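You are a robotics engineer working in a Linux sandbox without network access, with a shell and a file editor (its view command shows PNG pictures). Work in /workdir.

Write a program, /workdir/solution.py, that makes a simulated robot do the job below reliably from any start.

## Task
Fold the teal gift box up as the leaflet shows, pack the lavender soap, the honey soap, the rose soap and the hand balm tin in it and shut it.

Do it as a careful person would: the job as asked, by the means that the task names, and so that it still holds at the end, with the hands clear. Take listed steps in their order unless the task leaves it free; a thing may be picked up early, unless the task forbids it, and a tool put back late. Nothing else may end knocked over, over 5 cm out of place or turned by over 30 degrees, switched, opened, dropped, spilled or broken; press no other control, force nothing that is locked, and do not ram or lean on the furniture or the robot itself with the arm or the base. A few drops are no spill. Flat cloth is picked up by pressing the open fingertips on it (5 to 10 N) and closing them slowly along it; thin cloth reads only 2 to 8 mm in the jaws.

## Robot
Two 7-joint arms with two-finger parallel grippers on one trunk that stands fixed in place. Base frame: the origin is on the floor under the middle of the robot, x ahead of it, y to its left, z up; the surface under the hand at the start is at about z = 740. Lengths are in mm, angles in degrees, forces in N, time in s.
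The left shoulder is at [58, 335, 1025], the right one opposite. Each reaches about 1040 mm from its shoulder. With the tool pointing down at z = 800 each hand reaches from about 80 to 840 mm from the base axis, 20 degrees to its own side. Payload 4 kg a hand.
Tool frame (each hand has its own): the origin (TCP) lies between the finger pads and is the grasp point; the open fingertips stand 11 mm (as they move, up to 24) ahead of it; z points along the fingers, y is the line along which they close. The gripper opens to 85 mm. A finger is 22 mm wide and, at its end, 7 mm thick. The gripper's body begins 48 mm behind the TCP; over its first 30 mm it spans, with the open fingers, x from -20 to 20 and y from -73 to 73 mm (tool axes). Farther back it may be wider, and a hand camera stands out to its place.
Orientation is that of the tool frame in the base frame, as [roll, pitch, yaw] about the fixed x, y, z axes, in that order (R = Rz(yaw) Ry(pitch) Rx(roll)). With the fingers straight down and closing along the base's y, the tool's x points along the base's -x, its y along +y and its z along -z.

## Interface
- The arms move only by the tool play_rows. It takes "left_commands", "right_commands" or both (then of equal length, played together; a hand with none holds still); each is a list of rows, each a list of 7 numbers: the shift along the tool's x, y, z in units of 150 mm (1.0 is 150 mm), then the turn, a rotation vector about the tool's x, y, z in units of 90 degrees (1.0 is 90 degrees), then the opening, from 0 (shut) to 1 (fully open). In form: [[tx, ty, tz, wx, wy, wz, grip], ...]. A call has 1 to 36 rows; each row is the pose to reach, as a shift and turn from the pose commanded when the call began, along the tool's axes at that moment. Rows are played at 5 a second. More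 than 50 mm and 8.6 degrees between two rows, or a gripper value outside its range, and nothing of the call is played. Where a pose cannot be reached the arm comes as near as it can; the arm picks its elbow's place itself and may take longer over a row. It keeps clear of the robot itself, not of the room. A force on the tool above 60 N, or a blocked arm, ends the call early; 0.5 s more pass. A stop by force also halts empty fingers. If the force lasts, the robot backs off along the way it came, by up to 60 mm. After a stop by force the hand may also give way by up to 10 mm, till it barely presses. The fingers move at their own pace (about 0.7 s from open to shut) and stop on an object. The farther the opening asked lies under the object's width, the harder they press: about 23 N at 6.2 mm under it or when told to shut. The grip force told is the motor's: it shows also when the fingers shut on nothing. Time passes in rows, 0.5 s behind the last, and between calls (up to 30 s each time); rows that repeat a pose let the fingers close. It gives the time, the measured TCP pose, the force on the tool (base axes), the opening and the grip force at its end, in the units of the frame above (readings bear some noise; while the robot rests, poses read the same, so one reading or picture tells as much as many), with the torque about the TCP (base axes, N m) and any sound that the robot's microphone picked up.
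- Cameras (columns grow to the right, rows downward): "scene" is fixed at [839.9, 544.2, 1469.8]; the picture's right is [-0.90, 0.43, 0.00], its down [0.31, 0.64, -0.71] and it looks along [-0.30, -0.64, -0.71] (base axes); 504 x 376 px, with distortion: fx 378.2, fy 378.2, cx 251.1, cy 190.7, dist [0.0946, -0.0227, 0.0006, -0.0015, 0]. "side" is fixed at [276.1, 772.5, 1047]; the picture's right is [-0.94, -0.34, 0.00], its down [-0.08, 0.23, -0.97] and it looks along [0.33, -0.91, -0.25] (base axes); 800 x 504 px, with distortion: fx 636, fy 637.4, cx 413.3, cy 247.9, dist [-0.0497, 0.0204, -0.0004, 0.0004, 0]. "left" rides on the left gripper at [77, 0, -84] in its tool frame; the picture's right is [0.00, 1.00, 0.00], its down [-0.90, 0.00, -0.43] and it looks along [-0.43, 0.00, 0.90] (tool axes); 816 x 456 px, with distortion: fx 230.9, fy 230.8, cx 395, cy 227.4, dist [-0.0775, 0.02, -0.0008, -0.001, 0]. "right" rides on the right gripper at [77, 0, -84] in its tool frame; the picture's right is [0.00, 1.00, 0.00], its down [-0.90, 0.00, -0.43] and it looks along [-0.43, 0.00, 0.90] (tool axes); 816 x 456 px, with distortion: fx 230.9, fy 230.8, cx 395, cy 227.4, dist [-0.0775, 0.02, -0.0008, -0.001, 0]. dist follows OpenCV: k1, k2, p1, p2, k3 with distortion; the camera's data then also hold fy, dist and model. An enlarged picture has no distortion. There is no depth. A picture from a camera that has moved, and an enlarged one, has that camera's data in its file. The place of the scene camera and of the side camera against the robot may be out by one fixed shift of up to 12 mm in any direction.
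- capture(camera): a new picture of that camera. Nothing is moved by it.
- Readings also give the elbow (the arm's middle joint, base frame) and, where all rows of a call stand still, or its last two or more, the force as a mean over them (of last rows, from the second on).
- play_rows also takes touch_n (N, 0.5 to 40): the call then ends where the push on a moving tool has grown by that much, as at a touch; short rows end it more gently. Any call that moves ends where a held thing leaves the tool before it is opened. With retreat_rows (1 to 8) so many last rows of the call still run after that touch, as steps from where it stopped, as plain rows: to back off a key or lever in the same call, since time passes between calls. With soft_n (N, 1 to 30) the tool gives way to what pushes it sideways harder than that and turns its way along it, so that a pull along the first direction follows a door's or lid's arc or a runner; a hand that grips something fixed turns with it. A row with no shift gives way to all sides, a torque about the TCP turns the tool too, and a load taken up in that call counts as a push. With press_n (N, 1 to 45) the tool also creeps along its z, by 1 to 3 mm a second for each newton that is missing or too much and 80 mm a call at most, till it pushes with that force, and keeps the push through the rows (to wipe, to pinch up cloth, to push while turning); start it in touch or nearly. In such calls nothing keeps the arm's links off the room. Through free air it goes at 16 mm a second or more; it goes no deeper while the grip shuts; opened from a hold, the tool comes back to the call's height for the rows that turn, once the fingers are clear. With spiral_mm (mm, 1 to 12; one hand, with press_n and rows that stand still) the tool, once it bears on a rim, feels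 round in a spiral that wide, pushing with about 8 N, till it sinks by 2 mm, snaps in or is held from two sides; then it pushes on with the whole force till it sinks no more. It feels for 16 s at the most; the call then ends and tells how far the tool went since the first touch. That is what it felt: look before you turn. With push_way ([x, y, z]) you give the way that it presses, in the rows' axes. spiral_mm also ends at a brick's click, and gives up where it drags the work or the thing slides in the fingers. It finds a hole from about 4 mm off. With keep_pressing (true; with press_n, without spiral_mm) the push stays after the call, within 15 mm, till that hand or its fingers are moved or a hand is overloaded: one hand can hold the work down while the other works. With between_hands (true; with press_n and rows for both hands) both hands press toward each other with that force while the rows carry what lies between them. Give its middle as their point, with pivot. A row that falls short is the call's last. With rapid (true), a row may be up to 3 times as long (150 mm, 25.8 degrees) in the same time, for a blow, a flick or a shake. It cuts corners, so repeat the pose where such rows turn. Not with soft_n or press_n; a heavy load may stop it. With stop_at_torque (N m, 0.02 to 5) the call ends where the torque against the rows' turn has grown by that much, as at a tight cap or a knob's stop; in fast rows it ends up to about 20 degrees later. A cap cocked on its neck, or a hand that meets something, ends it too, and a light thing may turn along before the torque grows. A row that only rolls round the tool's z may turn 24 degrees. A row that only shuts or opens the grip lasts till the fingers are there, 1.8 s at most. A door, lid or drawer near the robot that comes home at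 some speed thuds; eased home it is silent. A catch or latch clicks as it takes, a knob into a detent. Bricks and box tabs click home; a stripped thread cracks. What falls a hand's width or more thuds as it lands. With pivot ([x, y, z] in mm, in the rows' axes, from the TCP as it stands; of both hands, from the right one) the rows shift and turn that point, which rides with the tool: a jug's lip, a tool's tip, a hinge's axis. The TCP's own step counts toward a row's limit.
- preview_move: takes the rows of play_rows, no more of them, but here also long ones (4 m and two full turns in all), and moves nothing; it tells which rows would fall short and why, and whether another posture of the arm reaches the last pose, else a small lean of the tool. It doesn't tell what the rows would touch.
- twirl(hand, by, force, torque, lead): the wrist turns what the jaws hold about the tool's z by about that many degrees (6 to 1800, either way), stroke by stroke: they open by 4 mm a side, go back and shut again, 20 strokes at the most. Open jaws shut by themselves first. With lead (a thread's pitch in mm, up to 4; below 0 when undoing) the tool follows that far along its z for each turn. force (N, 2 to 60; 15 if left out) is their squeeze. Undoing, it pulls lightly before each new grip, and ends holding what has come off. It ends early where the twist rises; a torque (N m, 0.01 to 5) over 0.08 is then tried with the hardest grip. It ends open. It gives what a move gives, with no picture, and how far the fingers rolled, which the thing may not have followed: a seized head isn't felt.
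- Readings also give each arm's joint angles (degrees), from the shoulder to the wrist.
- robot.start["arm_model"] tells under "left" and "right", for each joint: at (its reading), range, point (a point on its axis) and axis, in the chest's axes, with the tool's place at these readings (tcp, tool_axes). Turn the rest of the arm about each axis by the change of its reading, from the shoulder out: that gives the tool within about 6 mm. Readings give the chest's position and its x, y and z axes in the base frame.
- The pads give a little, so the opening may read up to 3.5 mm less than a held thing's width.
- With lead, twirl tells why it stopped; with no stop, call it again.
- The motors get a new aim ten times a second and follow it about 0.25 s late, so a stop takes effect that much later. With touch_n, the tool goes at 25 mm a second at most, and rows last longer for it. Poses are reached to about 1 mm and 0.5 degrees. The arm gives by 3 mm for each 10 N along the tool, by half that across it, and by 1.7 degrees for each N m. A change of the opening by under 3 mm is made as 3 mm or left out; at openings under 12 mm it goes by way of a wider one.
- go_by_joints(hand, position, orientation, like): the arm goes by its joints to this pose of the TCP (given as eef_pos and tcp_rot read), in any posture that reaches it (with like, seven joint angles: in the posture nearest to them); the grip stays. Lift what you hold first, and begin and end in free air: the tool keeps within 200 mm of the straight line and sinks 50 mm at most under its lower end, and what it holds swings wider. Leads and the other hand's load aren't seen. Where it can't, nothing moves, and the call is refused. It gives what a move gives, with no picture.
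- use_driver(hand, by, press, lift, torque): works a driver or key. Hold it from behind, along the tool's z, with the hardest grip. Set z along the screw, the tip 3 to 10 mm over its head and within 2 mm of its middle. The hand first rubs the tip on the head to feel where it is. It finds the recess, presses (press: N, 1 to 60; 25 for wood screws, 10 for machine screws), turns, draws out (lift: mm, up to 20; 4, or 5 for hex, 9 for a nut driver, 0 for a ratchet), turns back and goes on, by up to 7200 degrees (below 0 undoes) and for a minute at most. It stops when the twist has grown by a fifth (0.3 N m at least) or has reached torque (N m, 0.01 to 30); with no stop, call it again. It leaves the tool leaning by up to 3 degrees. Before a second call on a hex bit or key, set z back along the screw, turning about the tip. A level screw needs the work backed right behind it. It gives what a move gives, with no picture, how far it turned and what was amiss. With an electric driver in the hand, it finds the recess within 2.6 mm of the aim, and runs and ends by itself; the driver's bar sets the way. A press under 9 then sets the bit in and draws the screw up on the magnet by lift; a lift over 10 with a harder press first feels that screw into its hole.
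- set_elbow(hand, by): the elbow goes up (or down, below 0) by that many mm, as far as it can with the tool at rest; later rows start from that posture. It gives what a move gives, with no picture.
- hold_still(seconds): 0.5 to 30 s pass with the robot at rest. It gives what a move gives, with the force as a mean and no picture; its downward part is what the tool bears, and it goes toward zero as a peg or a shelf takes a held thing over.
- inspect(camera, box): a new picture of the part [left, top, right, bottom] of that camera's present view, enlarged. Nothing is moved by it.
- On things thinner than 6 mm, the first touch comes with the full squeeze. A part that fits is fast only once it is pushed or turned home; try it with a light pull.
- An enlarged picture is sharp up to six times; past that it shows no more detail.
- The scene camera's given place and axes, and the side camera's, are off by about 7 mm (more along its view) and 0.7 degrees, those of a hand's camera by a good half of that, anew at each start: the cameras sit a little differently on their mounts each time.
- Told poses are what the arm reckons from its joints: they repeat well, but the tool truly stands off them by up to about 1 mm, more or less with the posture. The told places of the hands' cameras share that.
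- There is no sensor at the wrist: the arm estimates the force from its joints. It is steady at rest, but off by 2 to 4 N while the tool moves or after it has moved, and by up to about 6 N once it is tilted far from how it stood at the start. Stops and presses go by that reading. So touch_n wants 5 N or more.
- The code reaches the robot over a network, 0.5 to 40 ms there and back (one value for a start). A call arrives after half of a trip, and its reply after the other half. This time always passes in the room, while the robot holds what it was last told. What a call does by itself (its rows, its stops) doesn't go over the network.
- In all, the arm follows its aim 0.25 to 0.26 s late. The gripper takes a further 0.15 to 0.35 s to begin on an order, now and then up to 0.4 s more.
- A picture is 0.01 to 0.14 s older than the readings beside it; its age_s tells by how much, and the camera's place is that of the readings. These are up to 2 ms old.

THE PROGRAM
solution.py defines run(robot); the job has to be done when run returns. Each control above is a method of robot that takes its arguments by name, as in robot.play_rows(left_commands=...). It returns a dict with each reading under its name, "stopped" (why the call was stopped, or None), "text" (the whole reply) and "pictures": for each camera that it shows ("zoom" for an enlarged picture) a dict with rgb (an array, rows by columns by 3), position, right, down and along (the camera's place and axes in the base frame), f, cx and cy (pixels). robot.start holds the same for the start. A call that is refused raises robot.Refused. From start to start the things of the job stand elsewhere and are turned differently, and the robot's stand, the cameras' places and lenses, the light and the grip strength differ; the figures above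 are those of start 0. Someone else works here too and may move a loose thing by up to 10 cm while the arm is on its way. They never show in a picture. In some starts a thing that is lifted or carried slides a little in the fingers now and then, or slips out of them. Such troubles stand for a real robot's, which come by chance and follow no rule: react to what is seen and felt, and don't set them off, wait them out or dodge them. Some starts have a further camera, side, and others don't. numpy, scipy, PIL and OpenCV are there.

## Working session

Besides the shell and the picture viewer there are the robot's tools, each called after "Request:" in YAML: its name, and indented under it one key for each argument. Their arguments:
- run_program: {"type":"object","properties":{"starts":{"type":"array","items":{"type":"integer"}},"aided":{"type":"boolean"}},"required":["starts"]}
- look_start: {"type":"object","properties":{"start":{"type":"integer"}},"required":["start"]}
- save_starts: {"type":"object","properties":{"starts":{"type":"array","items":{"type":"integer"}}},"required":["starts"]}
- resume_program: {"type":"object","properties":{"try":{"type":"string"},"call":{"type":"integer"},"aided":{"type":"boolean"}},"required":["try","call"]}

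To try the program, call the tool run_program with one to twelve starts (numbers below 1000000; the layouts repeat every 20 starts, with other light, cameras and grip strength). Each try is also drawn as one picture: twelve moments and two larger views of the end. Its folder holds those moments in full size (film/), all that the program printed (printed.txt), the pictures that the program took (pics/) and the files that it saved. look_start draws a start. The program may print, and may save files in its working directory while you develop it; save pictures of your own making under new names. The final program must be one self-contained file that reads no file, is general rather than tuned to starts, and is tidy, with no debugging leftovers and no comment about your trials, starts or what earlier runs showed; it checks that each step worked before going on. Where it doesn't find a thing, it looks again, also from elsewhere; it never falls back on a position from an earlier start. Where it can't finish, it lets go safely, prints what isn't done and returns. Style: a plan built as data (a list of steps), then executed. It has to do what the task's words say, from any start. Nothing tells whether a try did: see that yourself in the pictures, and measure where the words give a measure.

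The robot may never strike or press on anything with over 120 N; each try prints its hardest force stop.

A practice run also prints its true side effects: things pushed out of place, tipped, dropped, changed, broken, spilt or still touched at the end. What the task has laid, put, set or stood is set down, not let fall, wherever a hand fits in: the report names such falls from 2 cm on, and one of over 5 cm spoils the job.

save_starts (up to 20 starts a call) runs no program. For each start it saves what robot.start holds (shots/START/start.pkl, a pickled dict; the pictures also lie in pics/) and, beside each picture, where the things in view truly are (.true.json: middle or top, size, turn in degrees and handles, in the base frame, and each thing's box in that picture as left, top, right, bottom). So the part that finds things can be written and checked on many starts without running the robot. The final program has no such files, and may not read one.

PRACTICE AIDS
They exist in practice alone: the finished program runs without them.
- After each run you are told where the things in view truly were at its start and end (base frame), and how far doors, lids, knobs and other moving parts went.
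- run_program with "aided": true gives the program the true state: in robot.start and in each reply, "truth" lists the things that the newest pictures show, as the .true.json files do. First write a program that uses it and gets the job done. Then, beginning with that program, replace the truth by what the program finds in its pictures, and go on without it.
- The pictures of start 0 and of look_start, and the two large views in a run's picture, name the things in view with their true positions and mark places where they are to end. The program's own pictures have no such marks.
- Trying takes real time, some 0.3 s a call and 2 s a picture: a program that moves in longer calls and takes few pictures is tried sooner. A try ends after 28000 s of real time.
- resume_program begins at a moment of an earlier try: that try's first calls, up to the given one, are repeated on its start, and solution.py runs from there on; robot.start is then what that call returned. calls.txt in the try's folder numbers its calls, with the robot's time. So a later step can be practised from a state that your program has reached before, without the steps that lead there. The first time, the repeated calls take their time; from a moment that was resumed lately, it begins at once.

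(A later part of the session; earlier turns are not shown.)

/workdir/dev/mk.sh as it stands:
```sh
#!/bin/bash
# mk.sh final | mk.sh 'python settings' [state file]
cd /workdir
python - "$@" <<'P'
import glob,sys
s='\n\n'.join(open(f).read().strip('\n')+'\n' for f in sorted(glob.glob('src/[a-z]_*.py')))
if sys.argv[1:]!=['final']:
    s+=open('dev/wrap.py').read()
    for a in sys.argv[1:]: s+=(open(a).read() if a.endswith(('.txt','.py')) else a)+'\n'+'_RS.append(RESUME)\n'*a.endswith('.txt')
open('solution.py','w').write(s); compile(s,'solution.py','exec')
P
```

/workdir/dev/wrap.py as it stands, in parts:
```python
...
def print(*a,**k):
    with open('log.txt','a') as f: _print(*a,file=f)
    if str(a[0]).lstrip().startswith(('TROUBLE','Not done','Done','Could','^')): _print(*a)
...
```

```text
truly, at the end (base frame, mm): teal gift box middle [516.0, -24.0, 741.0], turned 3.0 degrees; lavender soap middle [471.0, 3.0, 753.0], turned -177.0 degrees; teal gift box inside top [516.0, -22.0, 743.0], turned 3.0 degrees; honey soap middle [560.0, 5.0, 753.0], turned 1.0 degrees; rose soap middle [476.0, -49.0, 753.0], turned 3.0 degrees; hand balm tin middle [564.0, -45.0, 752.0], turned -117.0 degrees; teal gift box lid middle [516.0, -16.0, 790.0], turned to 92.5 degrees (shut 90.0, open 0.0); teal gift box back wall middle [513.0, 44.0, 766.0], turned to 87.3 degrees (shut 90.0, open 0.0); teal gift box wall top middle [519.0, -87.0, 790.0], turned to 89.4 degrees (shut 90.0, open 0.0); teal gift box right back ear middle [588.0, 43.0, 766.0], turned to 89.4 degrees (shut 90.0, open 0.0); teal gift box left back ear middle [439.0, 36.0, 766.0], turned to 89.4 degrees (shut 90.0, open 0.0); teal gift box front wall middle [519.0, -90.0, 766.0], turned to 89.4 degrees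 (shut 90.0, open 0.0); teal gift box lid flap middle [519.0, -79.0, 770.0], turned to 87.1 degrees (shut 90.0, open 0.0); teal gift box inner wall middle [519.0, -83.0, 766.0], turned to 89.7 degrees (shut 90.0, open 0.0); teal gift box right lid wing middle [613.0, -15.0, 772.0], turned to 89.3 degrees (shut 90.0, open 0.0); teal gift box left lid wing middle [419.0, -24.0, 772.0], turned to 89.6 degrees (shut 90.0, open 0.0)
truly, parts that move: teal gift box front wall turns from 90 (shut) to 0 (open) degrees: -0 at the start, -0 to 92.8 on the way, 89.4 at the end; teal gift box wall top turns from 90 (shut) to 0 (open) degrees: -0 at the start, -0 to 98.3 on the way, 89.4 at the end; teal gift box left front ear turns from 90 (shut) to 0 (open) degrees: -0 at the start, -34.9 to 139.8 on the way, 89.6 at the end; teal gift box inner wall turns from 90 (shut) to 0 (open) degrees: -0 at the start, -0 to 110.3 on the way, 89.7 at the end; teal gift box left side turns from 90 (shut) to 0 (open) degrees: 0 at the start, 0 to 148.4 on the way, 89.2 at the end; teal gift box right front ear turns from 90 (shut) to 0 (open) degrees: -0 at the start, -22.8 to 138.2 on the way, 89.6 at the end; teal gift box back wall turns from 90 (shut) to 0 (open) degrees: -0 at the start, -0.1 to 90.5 on the way, 87.3 at the end; teal gift box lid flap turns from 90 (shut) to 0 (open) degrees: 0 at the start, 0 to 104.9 on the way, 87.1 at the end
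Done: the box is folded, packed and shut.

start 354: the program ran to its end; ended at 742 s after 382 calls; force stops 0; side effects: none; picture: runs/068_start354/film.png
truly, at the start (base frame, mm): teal gift box middle [543.0, -25.0, 741.0], turned -152.0 degrees; lavender soap middle [460.0, 347.0, 750.0], turned 74.0 degrees; teal gift box inside top [543.0, -27.0, 743.0], turned -152.0 degrees; honey soap middle [599.0, 211.0, 750.0], turned 55.0 degrees; rose soap middle [466.0, -416.0, 750.0], turned 85.0 degrees; hand balm tin middle [671.0, -437.0, 749.0], turned 138.0 degrees; teal gift box inner wall middle [475.0, 103.0, 741.0], turned to -0.0 degrees (shut 90.0, open 0.0); teal gift box wall top middle [487.0, 79.0, 741.0], turned to -0.0 degrees (shut 90.0, open 0.0); teal gift box left front ear middle [610.0, 115.0, 741.0], turned to -0.0 degrees (shut 90.0, open 0.0); teal gift box front wall middle [500.0, 55.0, 741.0], turned to -0.0 degrees (shut 90.0, open 0.0); teal gift box right lid wing middle [525.0, -237.0, 741.0], turned to 0.0 degrees (shut 90.0, open 0.0); teal gift box right back ear middle [474.0, -164.0, 741.0], turned to 0.0 degrees (shut 90.0, open 0.0); teal gift box left side middle [654.0, 33.0, 741.0], turned to 0.0 degrees (shut 90.0, open 0.0); teal gift box right front ear middle [388.0, -2.0, 741.0], turned to -0.0 degrees (shut 90.0, open 0.0); teal gift box lid middle [625.0, -181.0, 741.0], turned to -0.0 degrees (shut 90.0, open 0.0); teal gift box lid flap middle [663.0, -253.0, 741.0], turned to 0.0 degrees (shut 90.0, open 0.0)
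truly, at the end (base frame, mm): teal gift box middle [517.0, 27.0, 741.0], turned -179.0 degrees; lavender soap middle [473.0, 49.0, 753.0], turned 1.0 degrees; teal gift box inside top [517.0, 25.0, 743.0], turned -179.0 degrees; honey soap middle [561.0, 51.0, 753.0], turned 1.0 degrees; rose soap middle [475.0, -2.0, 753.0], turned -178.0 degrees; hand balm tin middle [563.0, 0.0, 752.0], turned 139.0 degrees; teal gift box lid middle [518.0, 20.0, 790.0], turned to 92.4 degrees (shut 90.0, open 0.0); teal gift box back wall middle [518.0, -41.0, 766.0], turned to 87.3 degrees (shut 90.0, open 0.0); teal gift box wall top middle [517.0, 90.0, 790.0], turned to 89.2 degrees (shut 90.0, open 0.0); teal gift box left back ear middle [593.0, -36.0, 766.0], turned to 89.4 degrees (shut 90.0, open 0.0); teal gift box right back ear middle [443.0, -38.0, 766.0], turned to 89.4 degrees (shut 90.0, open 0.0); teal gift box front wall middle [517.0, 94.0, 766.0], turned to 89.4 degrees (shut 90.0, open 0.0); teal gift box lid flap middle [517.0, 82.0, 770.0], turned to 87.2 degrees (shut 90.0, open 0.0); teal gift box inner wall middle [517.0, 86.0, 766.0], turned to 89.9 degrees (shut 90.0, open 0.0); teal gift box left lid wing middle [615.0, 24.0, 772.0], turned to 88.0 degrees (shut 90.0, open 0.0); teal gift box right lid wing middle [420.0, 21.0, 772.0], turned to 88.0 degrees (shut 90.0, open 0.0)
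truly, parts that move: teal gift box inner wall turns from 90 (shut) to 0 (open) degrees: -0 at the start, -0 to 109.7 on the way, 89.9 at the end; teal gift box wall top turns from 90 (shut) to 0 (open) degrees: -0 at the start, -0 to 98.4 on the way, 89.2 at the end; teal gift box left front ear turns from 90 (shut) to 0 (open) degrees: -0 at the start, -25.2 to 138.6 on the way, 89.6 at the end; teal gift box front wall turns from 90 (shut) to 0 (open) degrees: -0 at the start, -0 to 92.4 on the way, 89.4 at the end; teal gift box right lid wing turns from 90 (shut) to 0 (open) degrees: 0 at the start, 0 to 151 on the way, 88 at the end; teal gift box right back ear turns from 90 (shut) to 0 (open) degrees: 0 at the start, -35.2 to 144.2 on the way, 89.4 at the end; teal gift box left side turns from 90 (shut) to 0 (open) degrees: 0 at the start, 0 to 145.3 on the way, 89.2 at the end; teal gift box right front ear turns from 90 (shut) to 0 (open) degrees: -0 at the start, -35.3 to 139.5 on the way, 89.6 at the end
Done: the box is folded, packed and shut.

start 375: the program ran to its end; ended at 776 s after 403 calls; force stops 0; side effects: none; picture: runs/068_start375/film.png
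truly, at the start (base frame, mm): teal gift box middle [610.0, 14.0, 741.0], turned 24.0 degrees; lavender soap middle [501.0, 345.0, 750.0], turned -5.0 degrees; teal gift box inside top [609.0, 15.0, 743.0], turned 24.0 degrees; honey soap middle [631.0, 356.0, 750.0], turned 121.0 degrees; rose soap middle [670.0, -286.0, 750.0], turned 56.0 degrees; hand balm tin middle [540.0, -271.0, 749.0], turned 128.0 degrees; teal gift box left front ear middle [533.0, -122.0, 741.0], turned to -0.0 degrees (shut 90.0, open 0.0); teal gift box lid flap middle [506.0, 249.0, 741.0], turned to 0.0 degrees (shut 90.0, open 0.0); teal gift box lid middle [539.0, 175.0, 741.0], turned to -0.0 degrees (shut 90.0, open 0.0); teal gift box left side middle [495.0, -37.0, 741.0], turned to 0.0 degrees (shut 90.0, open 0.0); teal gift box left lid wing middle [432.0, 131.0, 741.0], turned to 0.0 degrees (shut 90.0, open 0.0); teal gift box inner wall middle [669.0, -119.0, 741.0], turned to -0.0 degrees (shut 90.0, open 0.0); teal gift box wall top middle [658.0, -94.0, 741.0], turned to -0.0 degrees (shut 90.0, open 0.0); teal gift box front wall middle [647.0, -69.0, 741.0], turned to -0.0 degrees (shut 90.0, open 0.0); teal gift box right lid wing middle [642.0, 224.0, 741.0], turned to 0.0 degrees (shut 90.0, open 0.0); teal gift box back wall middle [573.0, 97.0, 741.0], turned to -0.0 degrees (shut 90.0, open 0.0)
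truly, at the end (base frame, mm): teal gift box middle [532.0, -32.0, 741.0], turned 3.0 degrees; lavender soap middle [487.0, -6.0, 753.0], turned 3.0 degrees; teal gift box inside top [531.0, -30.0, 743.0], turned 3.0 degrees; honey soap middle [575.0, -1.0, 753.0], turned 3.0 degrees; rose soap middle [490.0, -57.0, 753.0], turned -176.0 degrees; hand balm tin middle [578.0, -53.0, 752.0], turned 131.0 degrees; teal gift box lid middle [531.0, -24.0, 788.0], turned to 93.7 degrees (shut 90.0, open 0.0); teal gift box back wall middle [528.0, 36.0, 766.0], turned to 87.4 degrees (shut 90.0, open 0.0); teal gift box wall top middle [535.0, -95.0, 790.0], turned to 89.7 degrees (shut 90.0, open 0.0); teal gift box right back ear middle [602.0, 36.0, 766.0], turned to 89.4 degrees (shut 90.0, open 0.0); teal gift box left back ear middle [453.0, 27.0, 766.0], turned to 89.4 degrees (shut 90.0, open 0.0); teal gift box front wall middle [536.0, -98.0, 766.0], turned to 89.4 degrees (shut 90.0, open 0.0); teal gift box inner wall middle [535.0, -91.0, 766.0], turned to 89.4 degrees (shut 90.0, open 0.0); teal gift box lid flap middle [535.0, -87.0, 767.0], turned to 85.9 degrees (shut 90.0, open 0.0); teal gift box right lid wing middle [628.0, -21.0, 770.0], turned to 89.4 degrees (shut 90.0, open 0.0); teal gift box left lid wing middle [434.0, -33.0, 770.0], turned to 89.2 degrees (shut 90.0, open 0.0)
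truly, parts that move: teal gift box left front ear turns from 90 (shut) to 0 (open) degrees: -0 at the start, -38.6 to 139.5 on the way, 89.6 at the end; teal gift box lid flap turns from 90 (shut) to 0 (open) degrees: 0 at the start, 0 to 104.4 on the way, 85.9 at the end; teal gift box lid turns from 90 (shut) to 0 (open) degrees: -0 at the start, -0.5 to 93.7 on the way, 93.7 at the end; teal gift box left side turns from 90 (shut) to 0 (open) degrees: 0 at the start, 0 to 149.3 on the way, 89.2 at the end; teal gift box left lid wing turns from 90 (shut) to 0 (open) degrees: 0 at the start, 0 to 153.5 on the way, 89.2 at the end; teal gift box inner wall turns from 90 (shut) to 0 (open) degrees: -0 at the start, -0 to 109.4 on the way, 89.4 at the end; teal gift box wall top turns from 90 (shut) to 0 (open) degrees: -0 at the start, -0.1 to 97.2 on the way, 89.7 at the end; teal gift box front wall turns from 90 (shut) to 0 (open) degrees: -0 at the start, -0 to 92.5 on the way, 89.4 at the end
Done: the box is folded, packed and shut.

start 396: the program ran to its end; ended at 743 s after 394 calls; force stops 0; side effects: none; picture: runs/068_start396/film.png
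truly, at the start (base frame, mm): teal gift box middle [549.0, -119.0, 741.0], turned -38.0 degrees; lavender soap middle [465.0, 185.0, 750.0], turned 31.0 degrees; teal gift box inside top [550.0, -117.0, 743.0], turned -38.0 degrees; honey soap middle [757.0, 285.0, 750.0], turned 80.0 degrees; rose soap middle [634.0, -410.0, 750.0], turned 106.0 degrees; hand balm tin middle [774.0, -456.0, 749.0], turned 140.0 degrees; teal gift box left lid wing middle [568.0, 93.0, 741.0], turned to 0.0 degrees (shut 90.0, open 0.0); teal gift box inner wall middle [461.0, -234.0, 741.0], turned to -0.0 degrees (shut 90.0, open 0.0); teal gift box left back ear middle [505.0, 29.0, 741.0], turned to 0.0 degrees (shut 90.0, open 0.0); teal gift box wall top middle [477.0, -212.0, 741.0], turned to -0.0 degrees (shut 90.0, open 0.0); teal gift box front wall middle [494.0, -191.0, 741.0], turned to -0.0 degrees (shut 90.0, open 0.0); teal gift box right front ear middle [593.0, -268.0, 741.0], turned to -0.0 degrees (shut 90.0, open 0.0); teal gift box lid middle [657.0, 21.0, 741.0], turned to -0.0 degrees (shut 90.0, open 0.0); teal gift box back wall middle [605.0, -47.0, 741.0], turned to -0.0 degrees (shut 90.0, open 0.0); teal gift box left side middle [450.0, -42.0, 741.0], turned to 0.0 degrees (shut 90.0, open 0.0); teal gift box lid flap middle [706.0, 85.0, 741.0], turned to 0.0 degrees (shut 90.0, open 0.0)
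truly, at the end (base frame, mm): teal gift box middle [520.0, -37.0, 741.0], turned -2.0 degrees; lavender soap middle [477.0, -7.0, 753.0], turned -3.0 degrees; teal gift box inside top [520.0, -35.0, 743.0], turned -2.0 degrees; honey soap middle [566.0, -11.0, 753.0], turned -3.0 degrees; rose soap middle [475.0, -60.0, 753.0], turned 177.0 degrees; hand balm tin middle [564.0, -62.0, 752.0], turned -155.0 degrees; teal gift box lid middle [520.0, -30.0, 787.0], turned to 94.4 degrees (shut 90.0, open 0.0); teal gift box back wall middle [522.0, 30.0, 766.0], turned to 87.5 degrees (shut 90.0, open 0.0); teal gift box left back ear middle [448.0, 29.0, 766.0], turned to 89.4 degrees (shut 90.0, open 0.0); teal gift box wall top middle [517.0, -101.0, 789.0], turned to 91.1 degrees (shut 90.0, open 0.0); teal gift box right back ear middle [597.0, 23.0, 766.0], turned to 89.4 degrees (shut 90.0, open 0.0); teal gift box front wall middle [517.0, -104.0, 766.0], turned to 89.4 degrees (shut 90.0, open 0.0); teal gift box inner wall middle [517.0, -97.0, 766.0], turned to 88.1 degrees (shut 90.0, open 0.0); teal gift box left lid wing middle [423.0, -28.0, 770.0], turned to 89.9 degrees (shut 90.0, open 0.0); teal gift box right lid wing middle [617.0, -37.0, 770.0], turned to 88.9 degrees (shut 90.0, open 0.0); teal gift box lid flap middle [517.0, -92.0, 766.0], turned to 85.3 degrees (shut 90.0, open 0.0)
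truly, parts that move: teal gift box left lid wing turns from 90 (shut) to 0 (open) degrees: 0 at the start, 0 to 155.1 on the way, 89.9 at the end; teal gift box inner wall turns from 90 (shut) to 0 (open) degrees: -0 at the start, -0 to 109.1 on the way, 88.1 at the end; teal gift box left back ear turns from 90 (shut) to 0 (open) degrees: 0 at the start, -38.2 to 148 on the way, 89.4 at the end; teal gift box wall top turns from 90 (shut) to 0 (open) degrees: -0 at the start, -0 to 97.9 on the way, 91.1 at the end; teal gift box front wall turns from 90 (shut) to 0 (open) degrees: -0 at the start, -0 to 92.7 on the way, 89.4 at the end; teal gift box right front ear turns from 90 (shut) to 0 (open) degrees: -0 at the start, -26.6 to 138.2 on the way, 89.6 at the end; teal gift box lid turns from 90 (shut) to 0 (open) degrees: -0 at the start, -0.5 to 94.4 on the way, 94.4 at the end; teal gift box back wall turns from 90 (shut) to 0 (open) degrees: -0 at the start, -0.1 to 90.5 on the way, 87.5 at the end
Could not pack the hand balm tin: a move was cut short: stopped in row 6 (right hand): the held thing left the tool; the commanded pose is now the measured one.
Done: the box is folded, packed and shut.

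start 417: the program ran to its end; ended at 757 s after 393 calls; force stops 0; side effects: none; picture: runs/068_start417/film.png
truly, at the start (base frame, mm): teal gift box middle [546.0, -70.0, 741.0], turned 17.0 degrees; lavender soap middle [591.0, 228.0, 750.0], turned 111.0 degrees; teal gift box inside top [546.0, -68.0, 743.0], turned 17.0 degrees; honey soap middle [492.0, 371.0, 750.0], turned -87.0 degrees; rose soap middle [371.0, -356.0, 750.0], turned 130.0 degrees; hand balm tin middle [546.0, -320.0, 749.0], turned -60.0 degrees; teal gift box lid flap middle [472.0, 177.0, 741.0], turned to 0.0 degrees (shut 90.0, open 0.0); teal gift box inner wall middle [588.0, -209.0, 741.0], turned to -0.0 degrees (shut 90.0, open 0.0); teal gift box left front ear middle [452.0, -195.0, 741.0], turned to -0.0 degrees (shut 90.0, open 0.0); teal gift box wall top middle [580.0, -183.0, 741.0], turned to -0.0 degrees (shut 90.0, open 0.0); teal gift box lid middle [495.0, 99.0, 741.0], turned to -0.0 degrees (shut 90.0, open 0.0); teal gift box front wall middle [572.0, -157.0, 741.0], turned to -0.0 degrees (shut 90.0, open 0.0); teal gift box right lid wing middle [605.0, 135.0, 741.0], turned to 0.0 degrees (shut 90.0, open 0.0); teal gift box left side middle [426.0, -106.0, 741.0], turned to 0.0 degrees (shut 90.0, open 0.0); teal gift box back wall middle [520.0, 17.0, 741.0], turned to -0.0 degrees (shut 90.0, open 0.0); teal gift box left lid wing middle [385.0, 69.0, 741.0], turned to 0.0 degrees (shut 90.0, open 0.0)
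truly, at the end (base frame, mm): teal gift box middle [485.0, -35.0, 741.0], turned 1.0 degrees; lavender soap middle [441.0, -6.0, 753.0], turned 1.0 degrees; teal gift box inside top [485.0, -33.0, 743.0], turned 1.0 degrees; honey soap middle [528.0, -5.0, 753.0], turned -179.0 degrees; rose soap middle [441.0, -61.0, 753.0], turned -179.0 degrees; hand balm tin middle [529.0, -59.0, 752.0], turned -60.0 degrees; teal gift box lid middle [485.0, -28.0, 788.0], turned to 93.7 degrees (shut 90.0, open 0.0); teal gift box back wall middle [484.0, 33.0, 766.0], turned to 87.4 degrees (shut 90.0, open 0.0); teal gift box wall top middle [485.0, -99.0, 789.0], turned to 91.4 degrees (shut 90.0, open 0.0); teal gift box left back ear middle [409.0, 28.0, 766.0], turned to 89.4 degrees (shut 90.0, open 0.0); teal gift box right back ear middle [559.0, 29.0, 766.0], turned to 89.4 degrees (shut 90.0, open 0.0); teal gift box front wall middle [485.0, -102.0, 766.0], turned to 89.4 degrees (shut 90.0, open 0.0); teal gift box inner wall middle [485.0, -95.0, 766.0], turned to 87.7 degrees (shut 90.0, open 0.0); teal gift box left lid wing middle [388.0, -32.0, 770.0], turned to 89.7 degrees (shut 90.0, open 0.0); teal gift box lid flap middle [485.0, -90.0, 767.0], turned to 86.0 degrees (shut 90.0, open 0.0); teal gift box right lid wing middle [582.0, -29.0, 770.0], turned to 89.6 degrees (shut 90.0, open 0.0)
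truly, parts that move: teal gift box lid flap turns from 90 (shut) to 0 (open) degrees: 0 at the start, 0 to 102.7 on the way, 86 at the end; teal gift box inner wall turns from 90 (shut) to 0 (open) degrees: -0 at the start, -0 to 109.2 on the way, 87.7 at the end; teal gift box left front ear turns from 90 (shut) to 0 (open) degrees: -0 at the start, -35 to 141.3 on the way, 89.6 at the end; teal gift box wall top turns from 90 (shut) to 0 (open) degrees: -0 at the start, -0 to 98.5 on the way, 91.4 at the end; teal gift box lid turns from 90 (shut) to 0 (open) degrees: -0 at the start, -0.5 to 93.7 on the way, 93.7 at the end; teal gift box front wall turns from 90 (shut) to 0 (open) degrees: -0 at the start, -0 to 92.6 on the way, 89.4 at the end; teal gift box right lid wing turns from 90 (shut) to 0 (open) degrees: 0 at the start, 0 to 154.4 on the way, 89.6 at the end; teal gift box left side turns from 90 (shut) to 0 (open) degrees: 0 at the start, 0 to 148.5 on the way, 89.3 at the end
Done: the box is folded, packed and shut.

start 438: the program ran to its end; ended at 736 s after 383 calls; force stops 0; side effects: none; picture: runs/068_start438/film.png
truly, at the start (base frame, mm): teal gift box middle [526.0, -11.0, 741.0], turned -41.0 degrees; lavender soap middle [555.0, 409.0, 750.0], turned 63.0 degrees; teal gift box inside top [527.0, -10.0, 743.0], turned -41.0 degrees; honey soap middle [382.0, 352.0, 750.0], turned -72.0 degrees; rose soap middle [456.0, -384.0, 750.0], turned -79.0 degrees; hand balm tin middle [494.0, -291.0, 749.0], turned -136.0 degrees; teal gift box right front ear middle [561.0, -163.0, 741.0], turned to -0.0 degrees (shut 90.0, open 0.0); teal gift box inner wall middle [432.0, -121.0, 741.0], turned to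 -0.0 degrees (shut 90.0, open 0.0); teal gift box wall top middle [449.0, -101.0, 741.0], turned to -0.0 degrees (shut 90.0, open 0.0); teal gift box front wall middle [467.0, -80.0, 741.0], turned to -0.0 degrees (shut 90.0, open 0.0); teal gift box right side middle [622.0, -93.0, 741.0], turned to 0.0 degrees (shut 90.0, open 0.0); teal gift box left lid wing middle [556.0, 200.0, 741.0], turned to 0.0 degrees (shut 90.0, open 0.0); teal gift box left back ear middle [490.0, 139.0, 741.0], turned to 0.0 degrees (shut 90.0, open 0.0); teal gift box left side middle [431.0, 71.0, 741.0], turned to 0.0 degrees (shut 90.0, open 0.0); teal gift box lid middle [641.0, 123.0, 741.0], turned to -0.0 degrees (shut 90.0, open 0.0); teal gift box left front ear middle [371.0, 1.0, 741.0], turned to -0.0 degrees (shut 90.0, open 0.0)
truly, at the end (base frame, mm): teal gift box middle [516.0, -31.0, 741.0], turned -2.0 degrees; lavender soap middle [473.0, -1.0, 753.0], turned -2.0 degrees; teal gift box inside top [516.0, -29.0, 743.0], turned -2.0 degrees; honey soap middle [562.0, -5.0, 753.0], turned 177.0 degrees; rose soap middle [472.0, -53.0, 753.0], turned -3.0 degrees; hand balm tin middle [559.0, -57.0, 752.0], turned -138.0 degrees; teal gift box lid middle [516.0, -24.0, 789.0], turned to 93.3 degrees (shut 90.0, open 0.0); teal gift box back wall middle [519.0, 36.0, 766.0], turned to 87.4 degrees (shut 90.0, open 0.0); teal gift box wall top middle [514.0, -95.0, 790.0], turned to 89.3 degrees (shut 90.0, open 0.0); teal gift box right back ear middle [593.0, 29.0, 766.0], turned to 89.4 degrees (shut 90.0, open 0.0); teal gift box left back ear middle [444.0, 35.0, 766.0], turned to 89.4 degrees (shut 90.0, open 0.0); teal gift box front wall middle [514.0,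 -98.0, 766.0], turned to 89.4 degrees (shut 90.0, open 0.0); teal gift box inner wall middle [514.0, -91.0, 766.0], turned to 89.9 degrees (shut 90.0, open 0.0); teal gift box lid flap middle [514.0, -86.0, 768.0], turned to 86.4 degrees (shut 90.0, open 0.0); teal gift box right lid wing middle [613.0, -30.0, 771.0], turned to 89.3 degrees (shut 90.0, open 0.0); teal gift box left lid wing middle [419.0, -23.0, 771.0], turned to 89.8 degrees (shut 90.0, open 0.0)
truly, parts that move: teal gift box right front ear turns from 90 (shut) to 0 (open) degrees: -0 at the start, -23.2 to 138.6 on the way, 89.6 at the end; teal gift box inner wall turns from 90 (shut) to 0 (open) degrees: -0 at the start, -0 to 109.3 on the way, 89.9 at the end; teal gift box wall top turns from 90 (shut) to 0 (open) degrees: -0 at the start, -0 to 98.3 on the way, 89.3 at the end; teal gift box front wall turns from 90 (shut) to 0 (open) degrees: -0 at the start, -0 to 92.8 on the way, 89.4 at the end; teal gift box right side turns from 90 (shut) to 0 (open) degrees: 0 at the start, 0 to 144.6 on the way, 89.2 at the end; teal gift box left lid wing turns from 90 (shut) to 0 (open) degrees: 0 at the start, 0 to 154.6 on the way, 89.8 at the end; teal gift box left back ear turns from 90 (shut) to 0 (open) degrees: 0 at the start, -36.5 to 144.9 on the way, 89.4 at the end; teal gift box left side turns from 90 (shut) to 0 (open) degrees: 0 at the start, 0 to 148.8 on the way, 89.2 at the end
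Done: the box is folded, packed and shut.

start 459: the program ran to its end; ended at 474 s after 269 calls; force stops 0; side effects: none; picture: runs/068_start459/film.png
truly, at the start (base frame, mm): teal gift box middle [503.0, 41.0, 741.0], turned -100.0 degrees; lavender soap middle [729.0, 345.0, 750.0], turned -58.0 degrees; teal gift box inside top [504.0, 40.0, 743.0], turned -100.0 degrees; honey soap middle [641.0, 313.0, 750.0], turned 173.0 degrees; rose soap middle [557.0, -161.0, 750.0], turned -67.0 degrees; hand balm tin middle [607.0, -329.0, 749.0], turned -123.0 degrees; teal gift box left front ear middle [434.0, 180.0, 741.0], turned to -0.0 degrees (shut 90.0, open 0.0); teal gift box left side middle [525.0, 164.0, 741.0], turned to 0.0 degrees (shut 90.0, open 0.0); teal gift box left back ear middle [614.0, 148.0, 741.0], turned to 0.0 degrees (shut 90.0, open 0.0); teal gift box right side middle [481.0, -83.0, 741.0], turned to 0.0 degrees (shut 90.0, open 0.0); teal gift box right front ear middle [390.0, -67.0, 741.0], turned to -0.0 degrees (shut 90.0, open 0.0); teal gift box front wall middle [413.0, 57.0, 741.0], turned to -0.0 degrees (shut 90.0, open 0.0); teal gift box wall top middle [386.0, 61.0, 741.0], turned to -0.0 degrees (shut 90.0, open 0.0); teal gift box inner wall middle [360.0, 66.0, 741.0], turned to -0.0 degrees (shut 90.0, open 0.0); teal gift box right back ear middle [569.0, -99.0, 741.0], turned to 0.0 degrees (shut 90.0, open 0.0); teal gift box left lid wing middle [699.0, 122.0, 741.0], turned to 0.0 degrees (shut 90.0, open 0.0)
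truly, at the end (base frame, mm): teal gift box middle [524.0, 29.0, 742.0], turned -179.0 degrees; lavender soap middle [729.0, 345.0, 750.0], turned -58.0 degrees; teal gift box inside top [524.0, 27.0, 743.0], turned -179.0 degrees; honey soap middle [641.0, 313.0, 750.0], turned 173.0 degrees; rose soap middle [539.0, -409.0, 750.0], turned 1.0 degrees; hand balm tin middle [650.0, -409.0, 749.0], turned -123.0 degrees; teal gift box inner wall middle [523.0, 101.0, 792.0], turned to 63.5 degrees (shut 90.0, open 0.0); teal gift box wall top middle [523.0, 125.0, 782.0], turned to 49.6 degrees (shut 90.0, open 0.0); teal gift box front wall middle [523.0, 110.0, 760.0], turned to 51.1 degrees (shut 90.0, open 0.0); teal gift box left front ear middle [598.0, 97.0, 768.0], turned to 82.6 degrees (shut 90.0, open 0.0); teal gift box right front ear middle [448.0, 94.0, 768.0], turned to 82.8 degrees (shut 90.0, open 0.0); teal gift box back wall middle [526.0, -62.0, 742.0], turned to -0.0 degrees (shut 90.0, open 0.0); teal gift box right side middle [421.0, 27.0, 766.0], turned to 84.4 degrees (shut 90.0, open 0.0); teal gift box left side middle [628.0, 31.0, 766.0], turned to 84.2 degrees (shut 90.0, open 0.0); teal gift box left back ear middle [635.0, -59.0, 765.0], turned to -10.5 degrees (shut 90.0, open 0.0); teal gift box right back ear middle [416.0, -63.0, 765.0], turned to -14.0 degrees (shut 90.0, open 0.0)
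truly, parts that move: teal gift box left front ear turns from 90 (shut) to 0 (open) degrees: -0 at the start, -26.4 to 137.6 on the way, 82.6 at the end; teal gift box left side turns from 90 (shut) to 0 (open) degrees: 0 at the start, 0 to 145.7 on the way, 84.2 at the end; teal gift box left back ear turns from 90 (shut) to 0 (open) degrees: 0 at the start, -26.3 to 0 on the way, -10.5 at the end; teal gift box right side turns from 90 (shut) to 0 (open) degrees: 0 at the start, 0 to 148.2 on the way, 84.4 at the end; teal gift box right front ear turns from 90 (shut) to 0 (open) degrees: -0 at the start, -33.6 to 139.4 on the way, 82.8 at the end; teal gift box front wall turns from 90 (shut) to 0 (open) degrees: -0 at the start, -0 to 92.7 on the way, 51.1 at the end; teal gift box wall top turns from 90 (shut) to 0 (open) degrees: -0 at the start, -0 to 97.9 on the way, 49.6 at the end; teal gift box inner wall turns from 90 (shut) to 0 (open) degrees: -0 at the start, -0 to 110.8 on the way, 63.5 at the end
Could not press its tabs home: the tabs did not click.
Could not press its tabs home: the tabs did not click.
Could not press its tabs home: the tabs did not click.
Could not press its tabs home: the tabs did not click.
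Not done: press its tabs home; turn the far back ear in; turn the near back ear in; lift the near wing; lift the far wing; fold the far wing up; fold the near wing up; lift the flap; fold the flap up; fold the back wall up; pack the lavender soap; pack the honey soap; pack the rose soap; pack the hand balm tin; shut the lid.
```

```bash
cd /workdir && md5sum solution.py && cp solution.py dev/solution_068.py && rm -rf src_068 && cp -r src src_068 && ls runs/068_start459 runs/068_start459/pics | tail -40 && sed -n '165,235p' runs/068_start459/calls.txt | cut -c1-220
```

```text
48b78d7159e77b68f60232594c2ba9d3  solution.py
159_left.json
159_left.png
160_right.json
160_right.png
171_left.json
171_left.png
172_right.json
172_right.png
180_left.json
180_left.png
181_right.json
181_right.png
198_left.json
198_left.png
199_right.json
199_right.png
220_left.json
220_left.png
221_right.json
221_right.png
227_left.json
227_left.png
228_right.json
228_right.png
252_left.json
252_left.png
253_right.json
253_right.png
257_left.json
257_left.png
258_right.json
258_right.png
281_left.json
281_left.png
282_right.json
282_right.png
286_left.json
286_left.png
287_right.json
287_right.png
165 314.4 s play_rows
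166 315.9 s play_rows
167 315.9 s capture
168 315.9 s capture
169 317.7 s play_rows
170 321.0 s play_rows
171 323.1 s play_rows
172 324.3 s play_rows
173 325.4 s play_rows
174 328.6 s play_rows
175 330.7 s play_rows
176 332.0 s play_rows
177 333.1 s play_rows
178 336.2 s play_rows
179 338.3 s play_rows
180 339.5 s play_rows
181 340.6 s play_rows
182 342.2 s play_rows
183 343.5 s play_rows
184 344.4 s play_rows
185 346.7 s play_rows
186 347.5 s play_rows
187 348.6 s play_rows
188 348.6 s capture
189 348.7 s capture
190 350.4 s play_rows
191 351.1 s play_rows
192 353.7 s play_rows
193 356.0 s play_rows
194 356.0 s capture
195 356.1 s capture
196 358.5 s play_rows
197 359.3 s play_rows
198 362.4 s play_rows
199 364.5 s play_rows
200 366.4 s play_rows
201 367.5 s play_rows
202 368.3 s play_rows
203 371.3 s play_rows
204 373.4 s play_rows
205 374.7 s play_rows
206 375.9 s play_rows
207 379.2 s play_rows
208 381.3 s play_rows
209 382.6 s play_rows
210 383.7 s play_rows
211 385.3 s play_rows
212 386.6 s play_rows
213 387.6 s play_rows
214 389.1 s play_rows
215 390.6 s play_rows
216 391.7 s play_rows
217 391.8 s capture
218 391.8 s capture
219 393.5 s play_rows
220 395.9 s play_rows
221 397.6 s play_rows
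222 397.6 s capture
223 397.7 s capture
224 400.1 s play_rows
225 401.6 s play_rows
226 404.8 s play_rows
227 406.9 s play_rows
228 408.0 s play_rows
229 409.2 s play_rows
230 412.4 s play_rows
231 414.5 s play_rows
232 415.6 s play_rows
233 416.8 s play_rows
234 420.1 s play_rows
235 422.2 s play_rows
```

View /workdir/runs/068_start459/film.png

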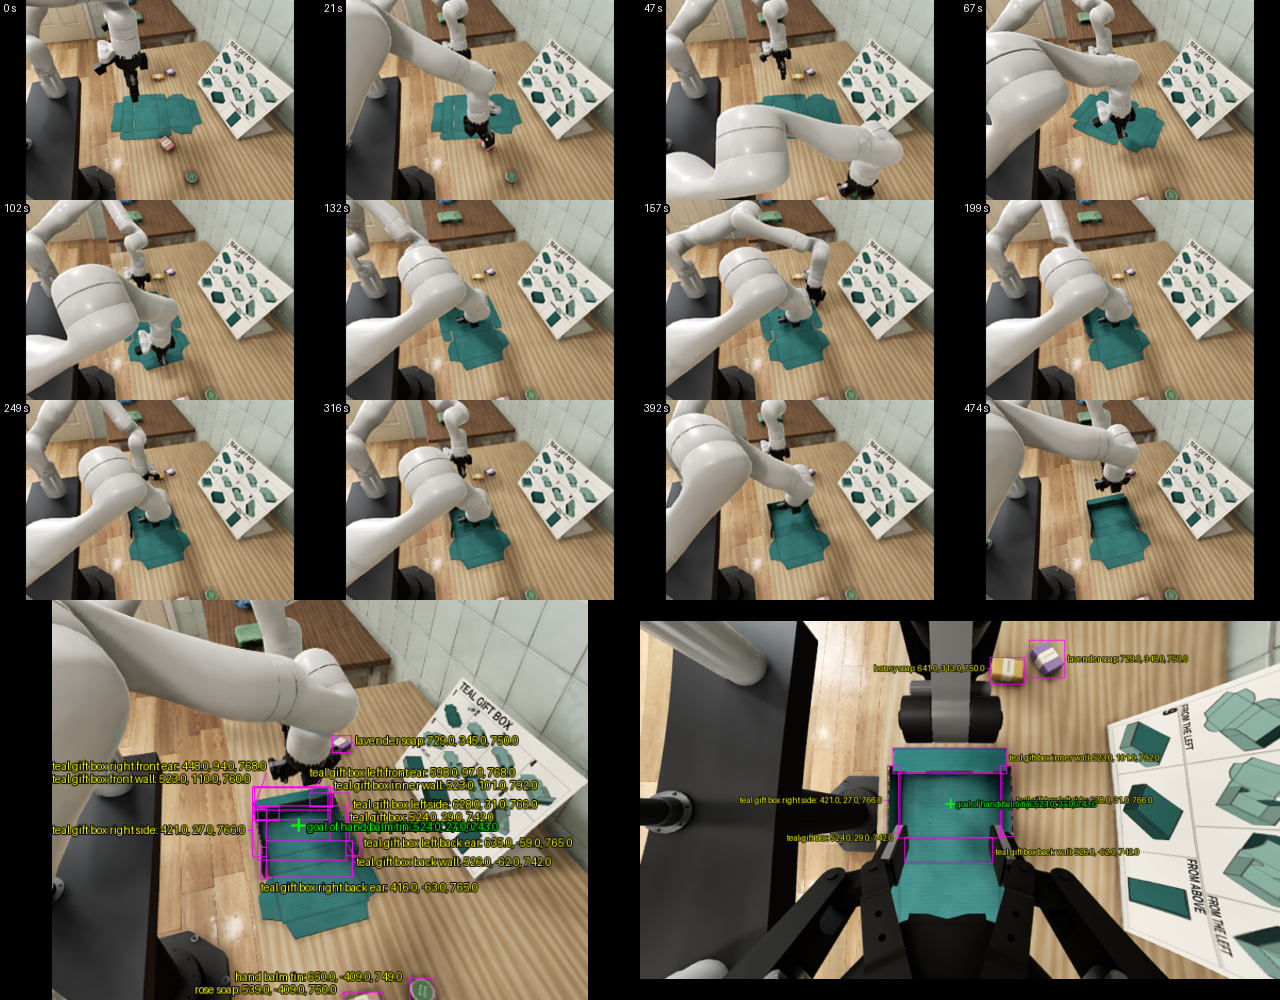

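```bash
cd /workdir && sed -n '135,168p' runs/068_start459/calls.txt | tr '\n' ';' ; ls runs/068_start459/pics/*.png | xargs -n1 basename | tr '\n' ' '; cat runs/068_start459/printed.txt | head -20; python - <<'P'
import cv2,numpy as np,glob
fs=sorted(glob.glob('runs/068_start459/pics/*.png'))
sel=[f for f in fs if 170<=int(f.split('/')[-1][:3])<=230]
print(sel)
ims=[]
for f in sel:
    im=cv2.imread(f)[60:380,200:600].copy()
    cv2.putText(im,f.split('/')[-1],(4,16),0,0.5,(0,255,255),1); ims.append(im)
L=[i for i,f in zip(ims,sel) if 'left' in f]; R=[i for i,f in zip(ims,sel) if 'right' in f]
cv2.imwrite('v.png',np.vstack([np.hstack(L[:4]),np.hstack(R[:4])]))
P
```

```text
135 244.4 s play_rows;136 246.0 s play_rows;137 248.7 s play_rows;138 249.4 s play_rows;139 251.4 s play_rows;140 252.1 s play_rows;141 257.1 s play_rows;142 258.6 s hold_still;143 260.3 s play_rows;144 260.4 s capture;145 260.4 s capture;146 264.5 s play_rows;147 267.5 s play_rows;148 271.8 s play_rows;149 275.4 s hold_still;150 279.1 s play_rows;151 279.1 s capture;152 279.2 s capture;153 287.2 s play_rows;154 287.9 s play_rows;155 293.6 s play_rows;156 298.8 s play_rows;157 300.7 s play_rows;158 302.4 s play_rows;159 303.8 s play_rows;160 306.7 s play_rows;161 307.5 s play_rows;162 308.8 s play_rows;163 310.8 s play_rows;164 312.5 s play_rows;165 314.4 s play_rows;166 315.9 s play_rows;167 315.9 s capture;168 315.9 s capture;000_left.png 000_right.png 000_scene.png 000_side.png 002_left.png 003_right.png 004_scene.png 007_left.png 008_right.png 011_left.png 012_right.png 015_right.png 028_right.png 043_left.png 044_right.png 050_left.png 051_right.png 052_scene.png 054_left.png 055_right.png 060_left.png 061_right.png 062_scene.png 064_left.png 065_right.png 070_left.png 071_right.png 073_left.png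 074_right.png 079_left.png 080_right.png 082_left.png 083_right.png 084_scene.png 090_left.png 091_right.png 096_left.png 097_right.png 112_left.png 113_right.png 126_left.png 127_right.png 136_left.png 137_right.png 145_left.png 146_right.png 152_left.png 153_right.png 159_left.png 160_right.png 171_left.png 172_right.png 180_left.png 181_right.png 198_left.png 199_right.png 220_left.png 221_right.png 227_left.png 228_right.png 252_left.png 253_right.png 257_left.png 258_right.png 281_left.png 282_right.png 286_left.png 287_right.png Could not press its tabs home: the tabs did not click.
Could not press its tabs home: the tabs did not click.
Could not press its tabs home: the tabs did not click.
Could not press its tabs home: the tabs did not click.
Not done: press its tabs home; turn the far back ear in; turn the near back ear in; lift the near wing; lift the far wing; fold the far wing up; fold the near wing up; lift the flap; fold the flap up; fold the back wall up; pack the lavender soap; pack the honey soap; pack the rose soap; pack the hand balm tin; shut the lid.
['runs/068_start459/pics/171_left.png', 'runs/068_start459/pics/172_right.png', 'runs/068_start459/pics/180_left.png', 'runs/068_start459/pics/181_right.png', 'runs/068_start459/pics/198_left.png', 'runs/068_start459/pics/199_right.png', 'runs/068_start459/pics/220_left.png', 'runs/068_start459/pics/221_right.png', 'runs/068_start459/pics/227_left.png', 'runs/068_start459/pics/228_right.png']
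```

View /workdir/v.png

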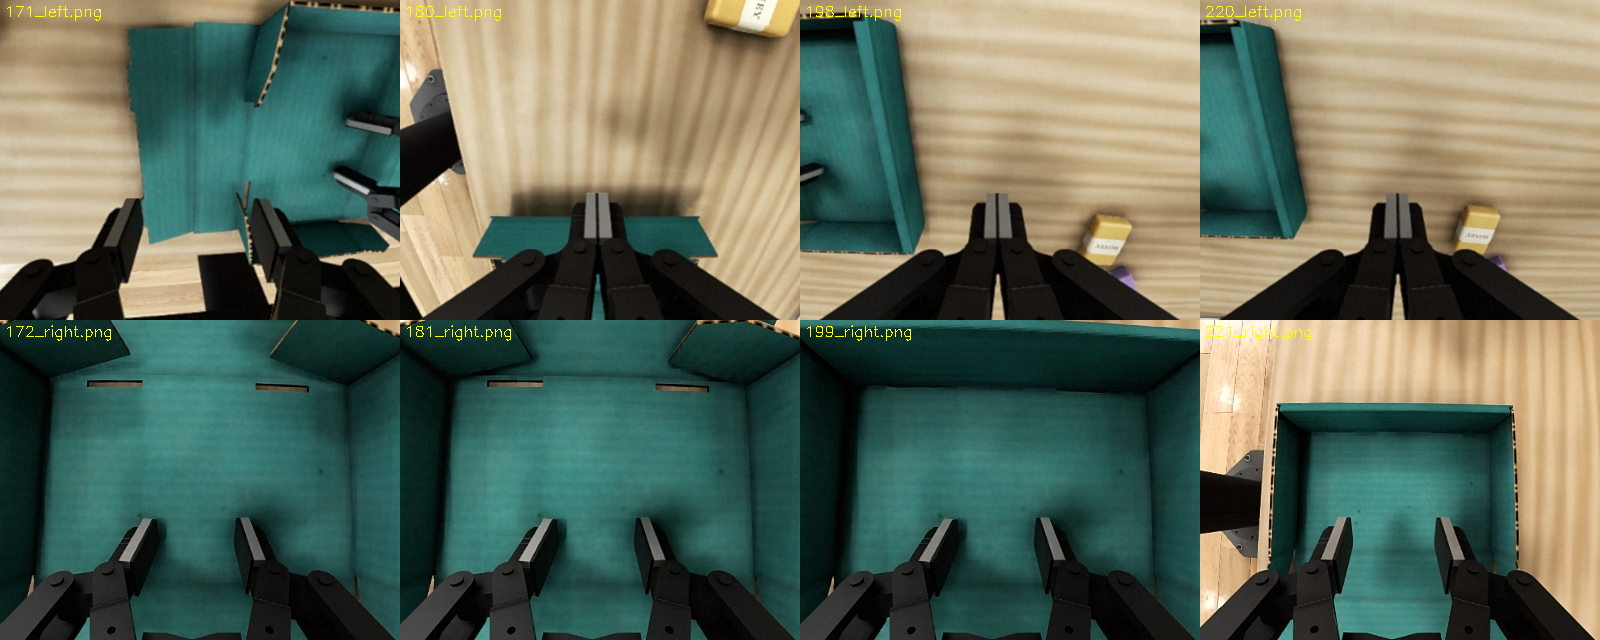

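```bash
cd /workdir && grep -h -A8 '^\[12\]' runs/066_*/log.txt runs/062_*/log.txt | grep -iE 'click|^\[1[23]\]' | cut -c1-200 | head -70; cat dev/l.sh; dev/mk.sh 'VERBOSE_STEPS=(12,13);LAST_STEP=13;TRIES=1;SNAP_STEPS=(12,13)'
```

```text
[12] fold the inner wall down #124 t=235 wall=389
[13] press its tabs home #138 t=268 wall=446
   #140 t=273 R[-0.2 -61.3 51.6] F[0 1 0] w0 heard: click, click
[12] fold the inner wall down #129 t=241 wall=388
[13] press its tabs home #141 t=272 wall=443
   #144 t=279 R[-0.6 -60.8 52.5] F[-1 -1 2] w0 heard: click, click
[12] fold the inner wall down #137 t=267 wall=425
[13] press its tabs home #151 t=299 wall=484
   #153 t=304 R[-0.5 -60.9 51.4] F[1 -1 2] w0 heard: click, click
[12] fold the inner wall down #142 t=255 wall=419
[13] press its tabs home #157 t=293 wall=486
   #159 t=298 R[-0.6 -61.1 51.3] F[0 0 1] w0 heard: click, click
[12] fold the inner wall down #154 t=278 wall=456
[13] press its tabs home #166 t=311 wall=511
   #168 t=316 L[0.1 -60.6 51.7] F[-2 1 0] w0 heard: click, click
[12] fold the inner wall down #157 t=288 wall=474
[13] press its tabs home #171 t=322 wall=534
   #174 t=328 R[-0.6 -60.7 51.0] F[0 0 -1] w0 heard: click, click
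[12] fold the inner wall down #136 t=271 wall=438
[13] press its tabs home #149 t=304 wall=494
   #151 t=309 L[-0.1 -61.4 52.0] F[1 1 1] w0 heard: click, click
[12] fold the inner wall down #176 t=308 wall=474
[13] press its tabs home #189 t=341 wall=533
   #191 t=347 R[-0.7 -61.0 51.5] F[0 0 0] w0 heard: click, click
[12] fold the inner wall down #152 t=279 wall=391
[13] press its tabs home #169 t=321 wall=455
   #172 t=328 R[0.3 -61.5 52.0] F[-1 -2 1] w0 heard: click, click
[12] fold the inner wall down #144 t=260 wall=373
[13] press its tabs home #156 t=292 wall=420
   #159 t=298 R[-0.5 -60.7 52.2] F[1 0 1] w0 heard: click, click
[12] fold the inner wall down #139 t=253 wall=373
[13] press its tabs home #154 t=293 wall=433
   #156 t=299 R[-0.7 -61.4 51.7] F[0 1 0] w0 heard: click, click
[12] fold the inner wall down #130 t=255 wall=355
[13] press its tabs home #143 t=287 wall=401
   #146 t=293 R[-0.5 -61.5 51.4] F[2 -1 -1] w0 heard: click, click
[12] fold the inner wall down #124 t=237 wall=358
[13] press its tabs home #136 t=270 wall=411
   #138 t=275 L[-0.8 -61.0 51.7] F[-2 1 1] w0 heard: click, click
[12] fold the inner wall down #146 t=272 wall=394
[13] press its tabs home #159 t=306 wall=443
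   #162 t=312 R[-0.3 -60.6 51.8] F[2 -1 0] w0 heard: click, click
[12] fold the inner wall down #123 t=247 wall=362
[13] press its tabs home #135 t=279 wall=409
   #137 t=284 R[-0.8 -61.6 51.3] F[2 1 3] w0 heard: click, click
[12] fold the inner wall down #135 t=242 wall=369
[13] press its tabs home #149 t=275 wall=417
   #152 t=281 R[0.3 -61.8 52.5] F[-1 0 1] w0 heard: click, click
#!/bin/bash
# l.sh RUNGLOB FROMSTEP [TOSTEP]: part of the log
for r in /workdir/runs/$1; do echo "== $(basename $r)"; awk -v a=${2:-0} -v b=${3:-99} '/^\[[0-9]+\]/{n=substr($1,2)+0} n>=a&&n<=b' $r/log.txt | cut -c1-${C:-210} | grep -v '^  snap s[0-9]* #[0-9]* at [^=]*$'; done
```

Request:
run_program:
  starts: [459]
  aided: true

```text
start 459: the program ran to its end; ended at 333 s after 182 calls; force stops 0; side effects: gift box is still touched; picture: runs/069_start459/film.png
truly, at the start (base frame, mm): teal gift box middle [503.0, 41.0, 741.0], turned -100.0 degrees; lavender soap middle [729.0, 345.0, 750.0], turned -58.0 degrees; teal gift box inside top [504.0, 40.0, 743.0], turned -100.0 degrees; honey soap middle [641.0, 313.0, 750.0], turned 173.0 degrees; rose soap middle [557.0, -161.0, 750.0], turned -67.0 degrees; hand balm tin middle [607.0, -329.0, 749.0], turned -123.0 degrees; teal gift box left front ear middle [434.0, 180.0, 741.0], turned to -0.0 degrees (shut 90.0, open 0.0); teal gift box left side middle [525.0, 164.0, 741.0], turned to 0.0 degrees (shut 90.0, open 0.0); teal gift box left back ear middle [614.0, 148.0, 741.0], turned to 0.0 degrees (shut 90.0, open 0.0); teal gift box right side middle [481.0, -83.0, 741.0], turned to 0.0 degrees (shut 90.0, open 0.0); teal gift box right front ear middle [390.0, -67.0, 741.0], turned to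 -0.0 degrees (shut 90.0, open 0.0); teal gift box front wall middle [413.0, 57.0, 741.0], turned to -0.0 degrees (shut 90.0, open 0.0); teal gift box wall top middle [386.0, 61.0, 741.0], turned to -0.0 degrees (shut 90.0, open 0.0); teal gift box inner wall middle [360.0, 66.0, 741.0], turned to -0.0 degrees (shut 90.0, open 0.0); teal gift box right back ear middle [569.0, -99.0, 741.0], turned to 0.0 degrees (shut 90.0, open 0.0); teal gift box left lid wing middle [699.0, 122.0, 741.0], turned to 0.0 degrees (shut 90.0, open 0.0)
truly, at the end (base frame, mm): teal gift box middle [519.0, 29.0, 741.0], turned -179.0 degrees; lavender soap middle [729.0, 345.0, 750.0], turned -58.0 degrees; teal gift box inside top [519.0, 28.0, 743.0], turned -179.0 degrees; honey soap middle [641.0, 313.0, 750.0], turned 173.0 degrees; rose soap middle [539.0, -409.0, 750.0], turned 1.0 degrees; hand balm tin middle [650.0, -409.0, 749.0], turned -123.0 degrees; teal gift box wall top middle [519.0, 93.0, 790.0], turned to 90.1 degrees (shut 90.0, open 0.0); teal gift box back wall middle [520.0, -61.0, 742.0], turned to 0.8 degrees (shut 90.0, open 0.0); teal gift box inner wall middle [519.0, 89.0, 766.0], turned to 89.0 degrees (shut 90.0, open 0.0); teal gift box front wall middle [519.0, 96.0, 766.0], turned to 89.4 degrees (shut 90.0, open 0.0); teal gift box left front ear middle [591.0, 94.0, 766.0], turned to 89.6 degrees (shut 90.0, open 0.0); teal gift box right front ear middle [446.0, 92.0, 766.0], turned to 89.6 degrees (shut 90.0, open 0.0); teal gift box right side middle [418.0, 28.0, 766.0], turned to 89.3 degrees (shut 90.0, open 0.0); teal gift box right back ear middle [412.0, -61.0, 765.0], turned to -14.1 degrees (shut 90.0, open 0.0); teal gift box left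 side middle [621.0, 31.0, 766.0], turned to 89.3 degrees (shut 90.0, open 0.0); teal gift box left back ear middle [627.0, -59.0, 765.0], turned to -10.3 degrees (shut 90.0, open 0.0)
truly, parts that move: teal gift box left front ear turns from 90 (shut) to 0 (open) degrees: -0 at the start, -26.5 to 139.2 on the way, 89.6 at the end; teal gift box left side turns from 90 (shut) to 0 (open) degrees: 0 at the start, 0 to 145.8 on the way, 89.3 at the end; teal gift box left back ear turns from 90 (shut) to 0 (open) degrees: 0 at the start, -26.5 to 0 on the way, -10.3 at the end; teal gift box right side turns from 90 (shut) to 0 (open) degrees: 0 at the start, 0 to 148.2 on the way, 89.3 at the end; teal gift box right front ear turns from 90 (shut) to 0 (open) degrees: -0 at the start, -33.6 to 140.6 on the way, 89.6 at the end; teal gift box front wall turns from 90 (shut) to 0 (open) degrees: -0 at the start, -0 to 92.7 on the way, 89.4 at the end; teal gift box wall top turns from 90 (shut) to 0 (open) degrees: -0 at the start, -0 to 98.4 on the way, 90.1 at the end; teal gift box inner wall turns from 90 (shut) to 0 (open) degrees: -0 at the start, -0 to 109.5 on the way, 89 at the end
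Done: the box is folded, packed and shut.
```

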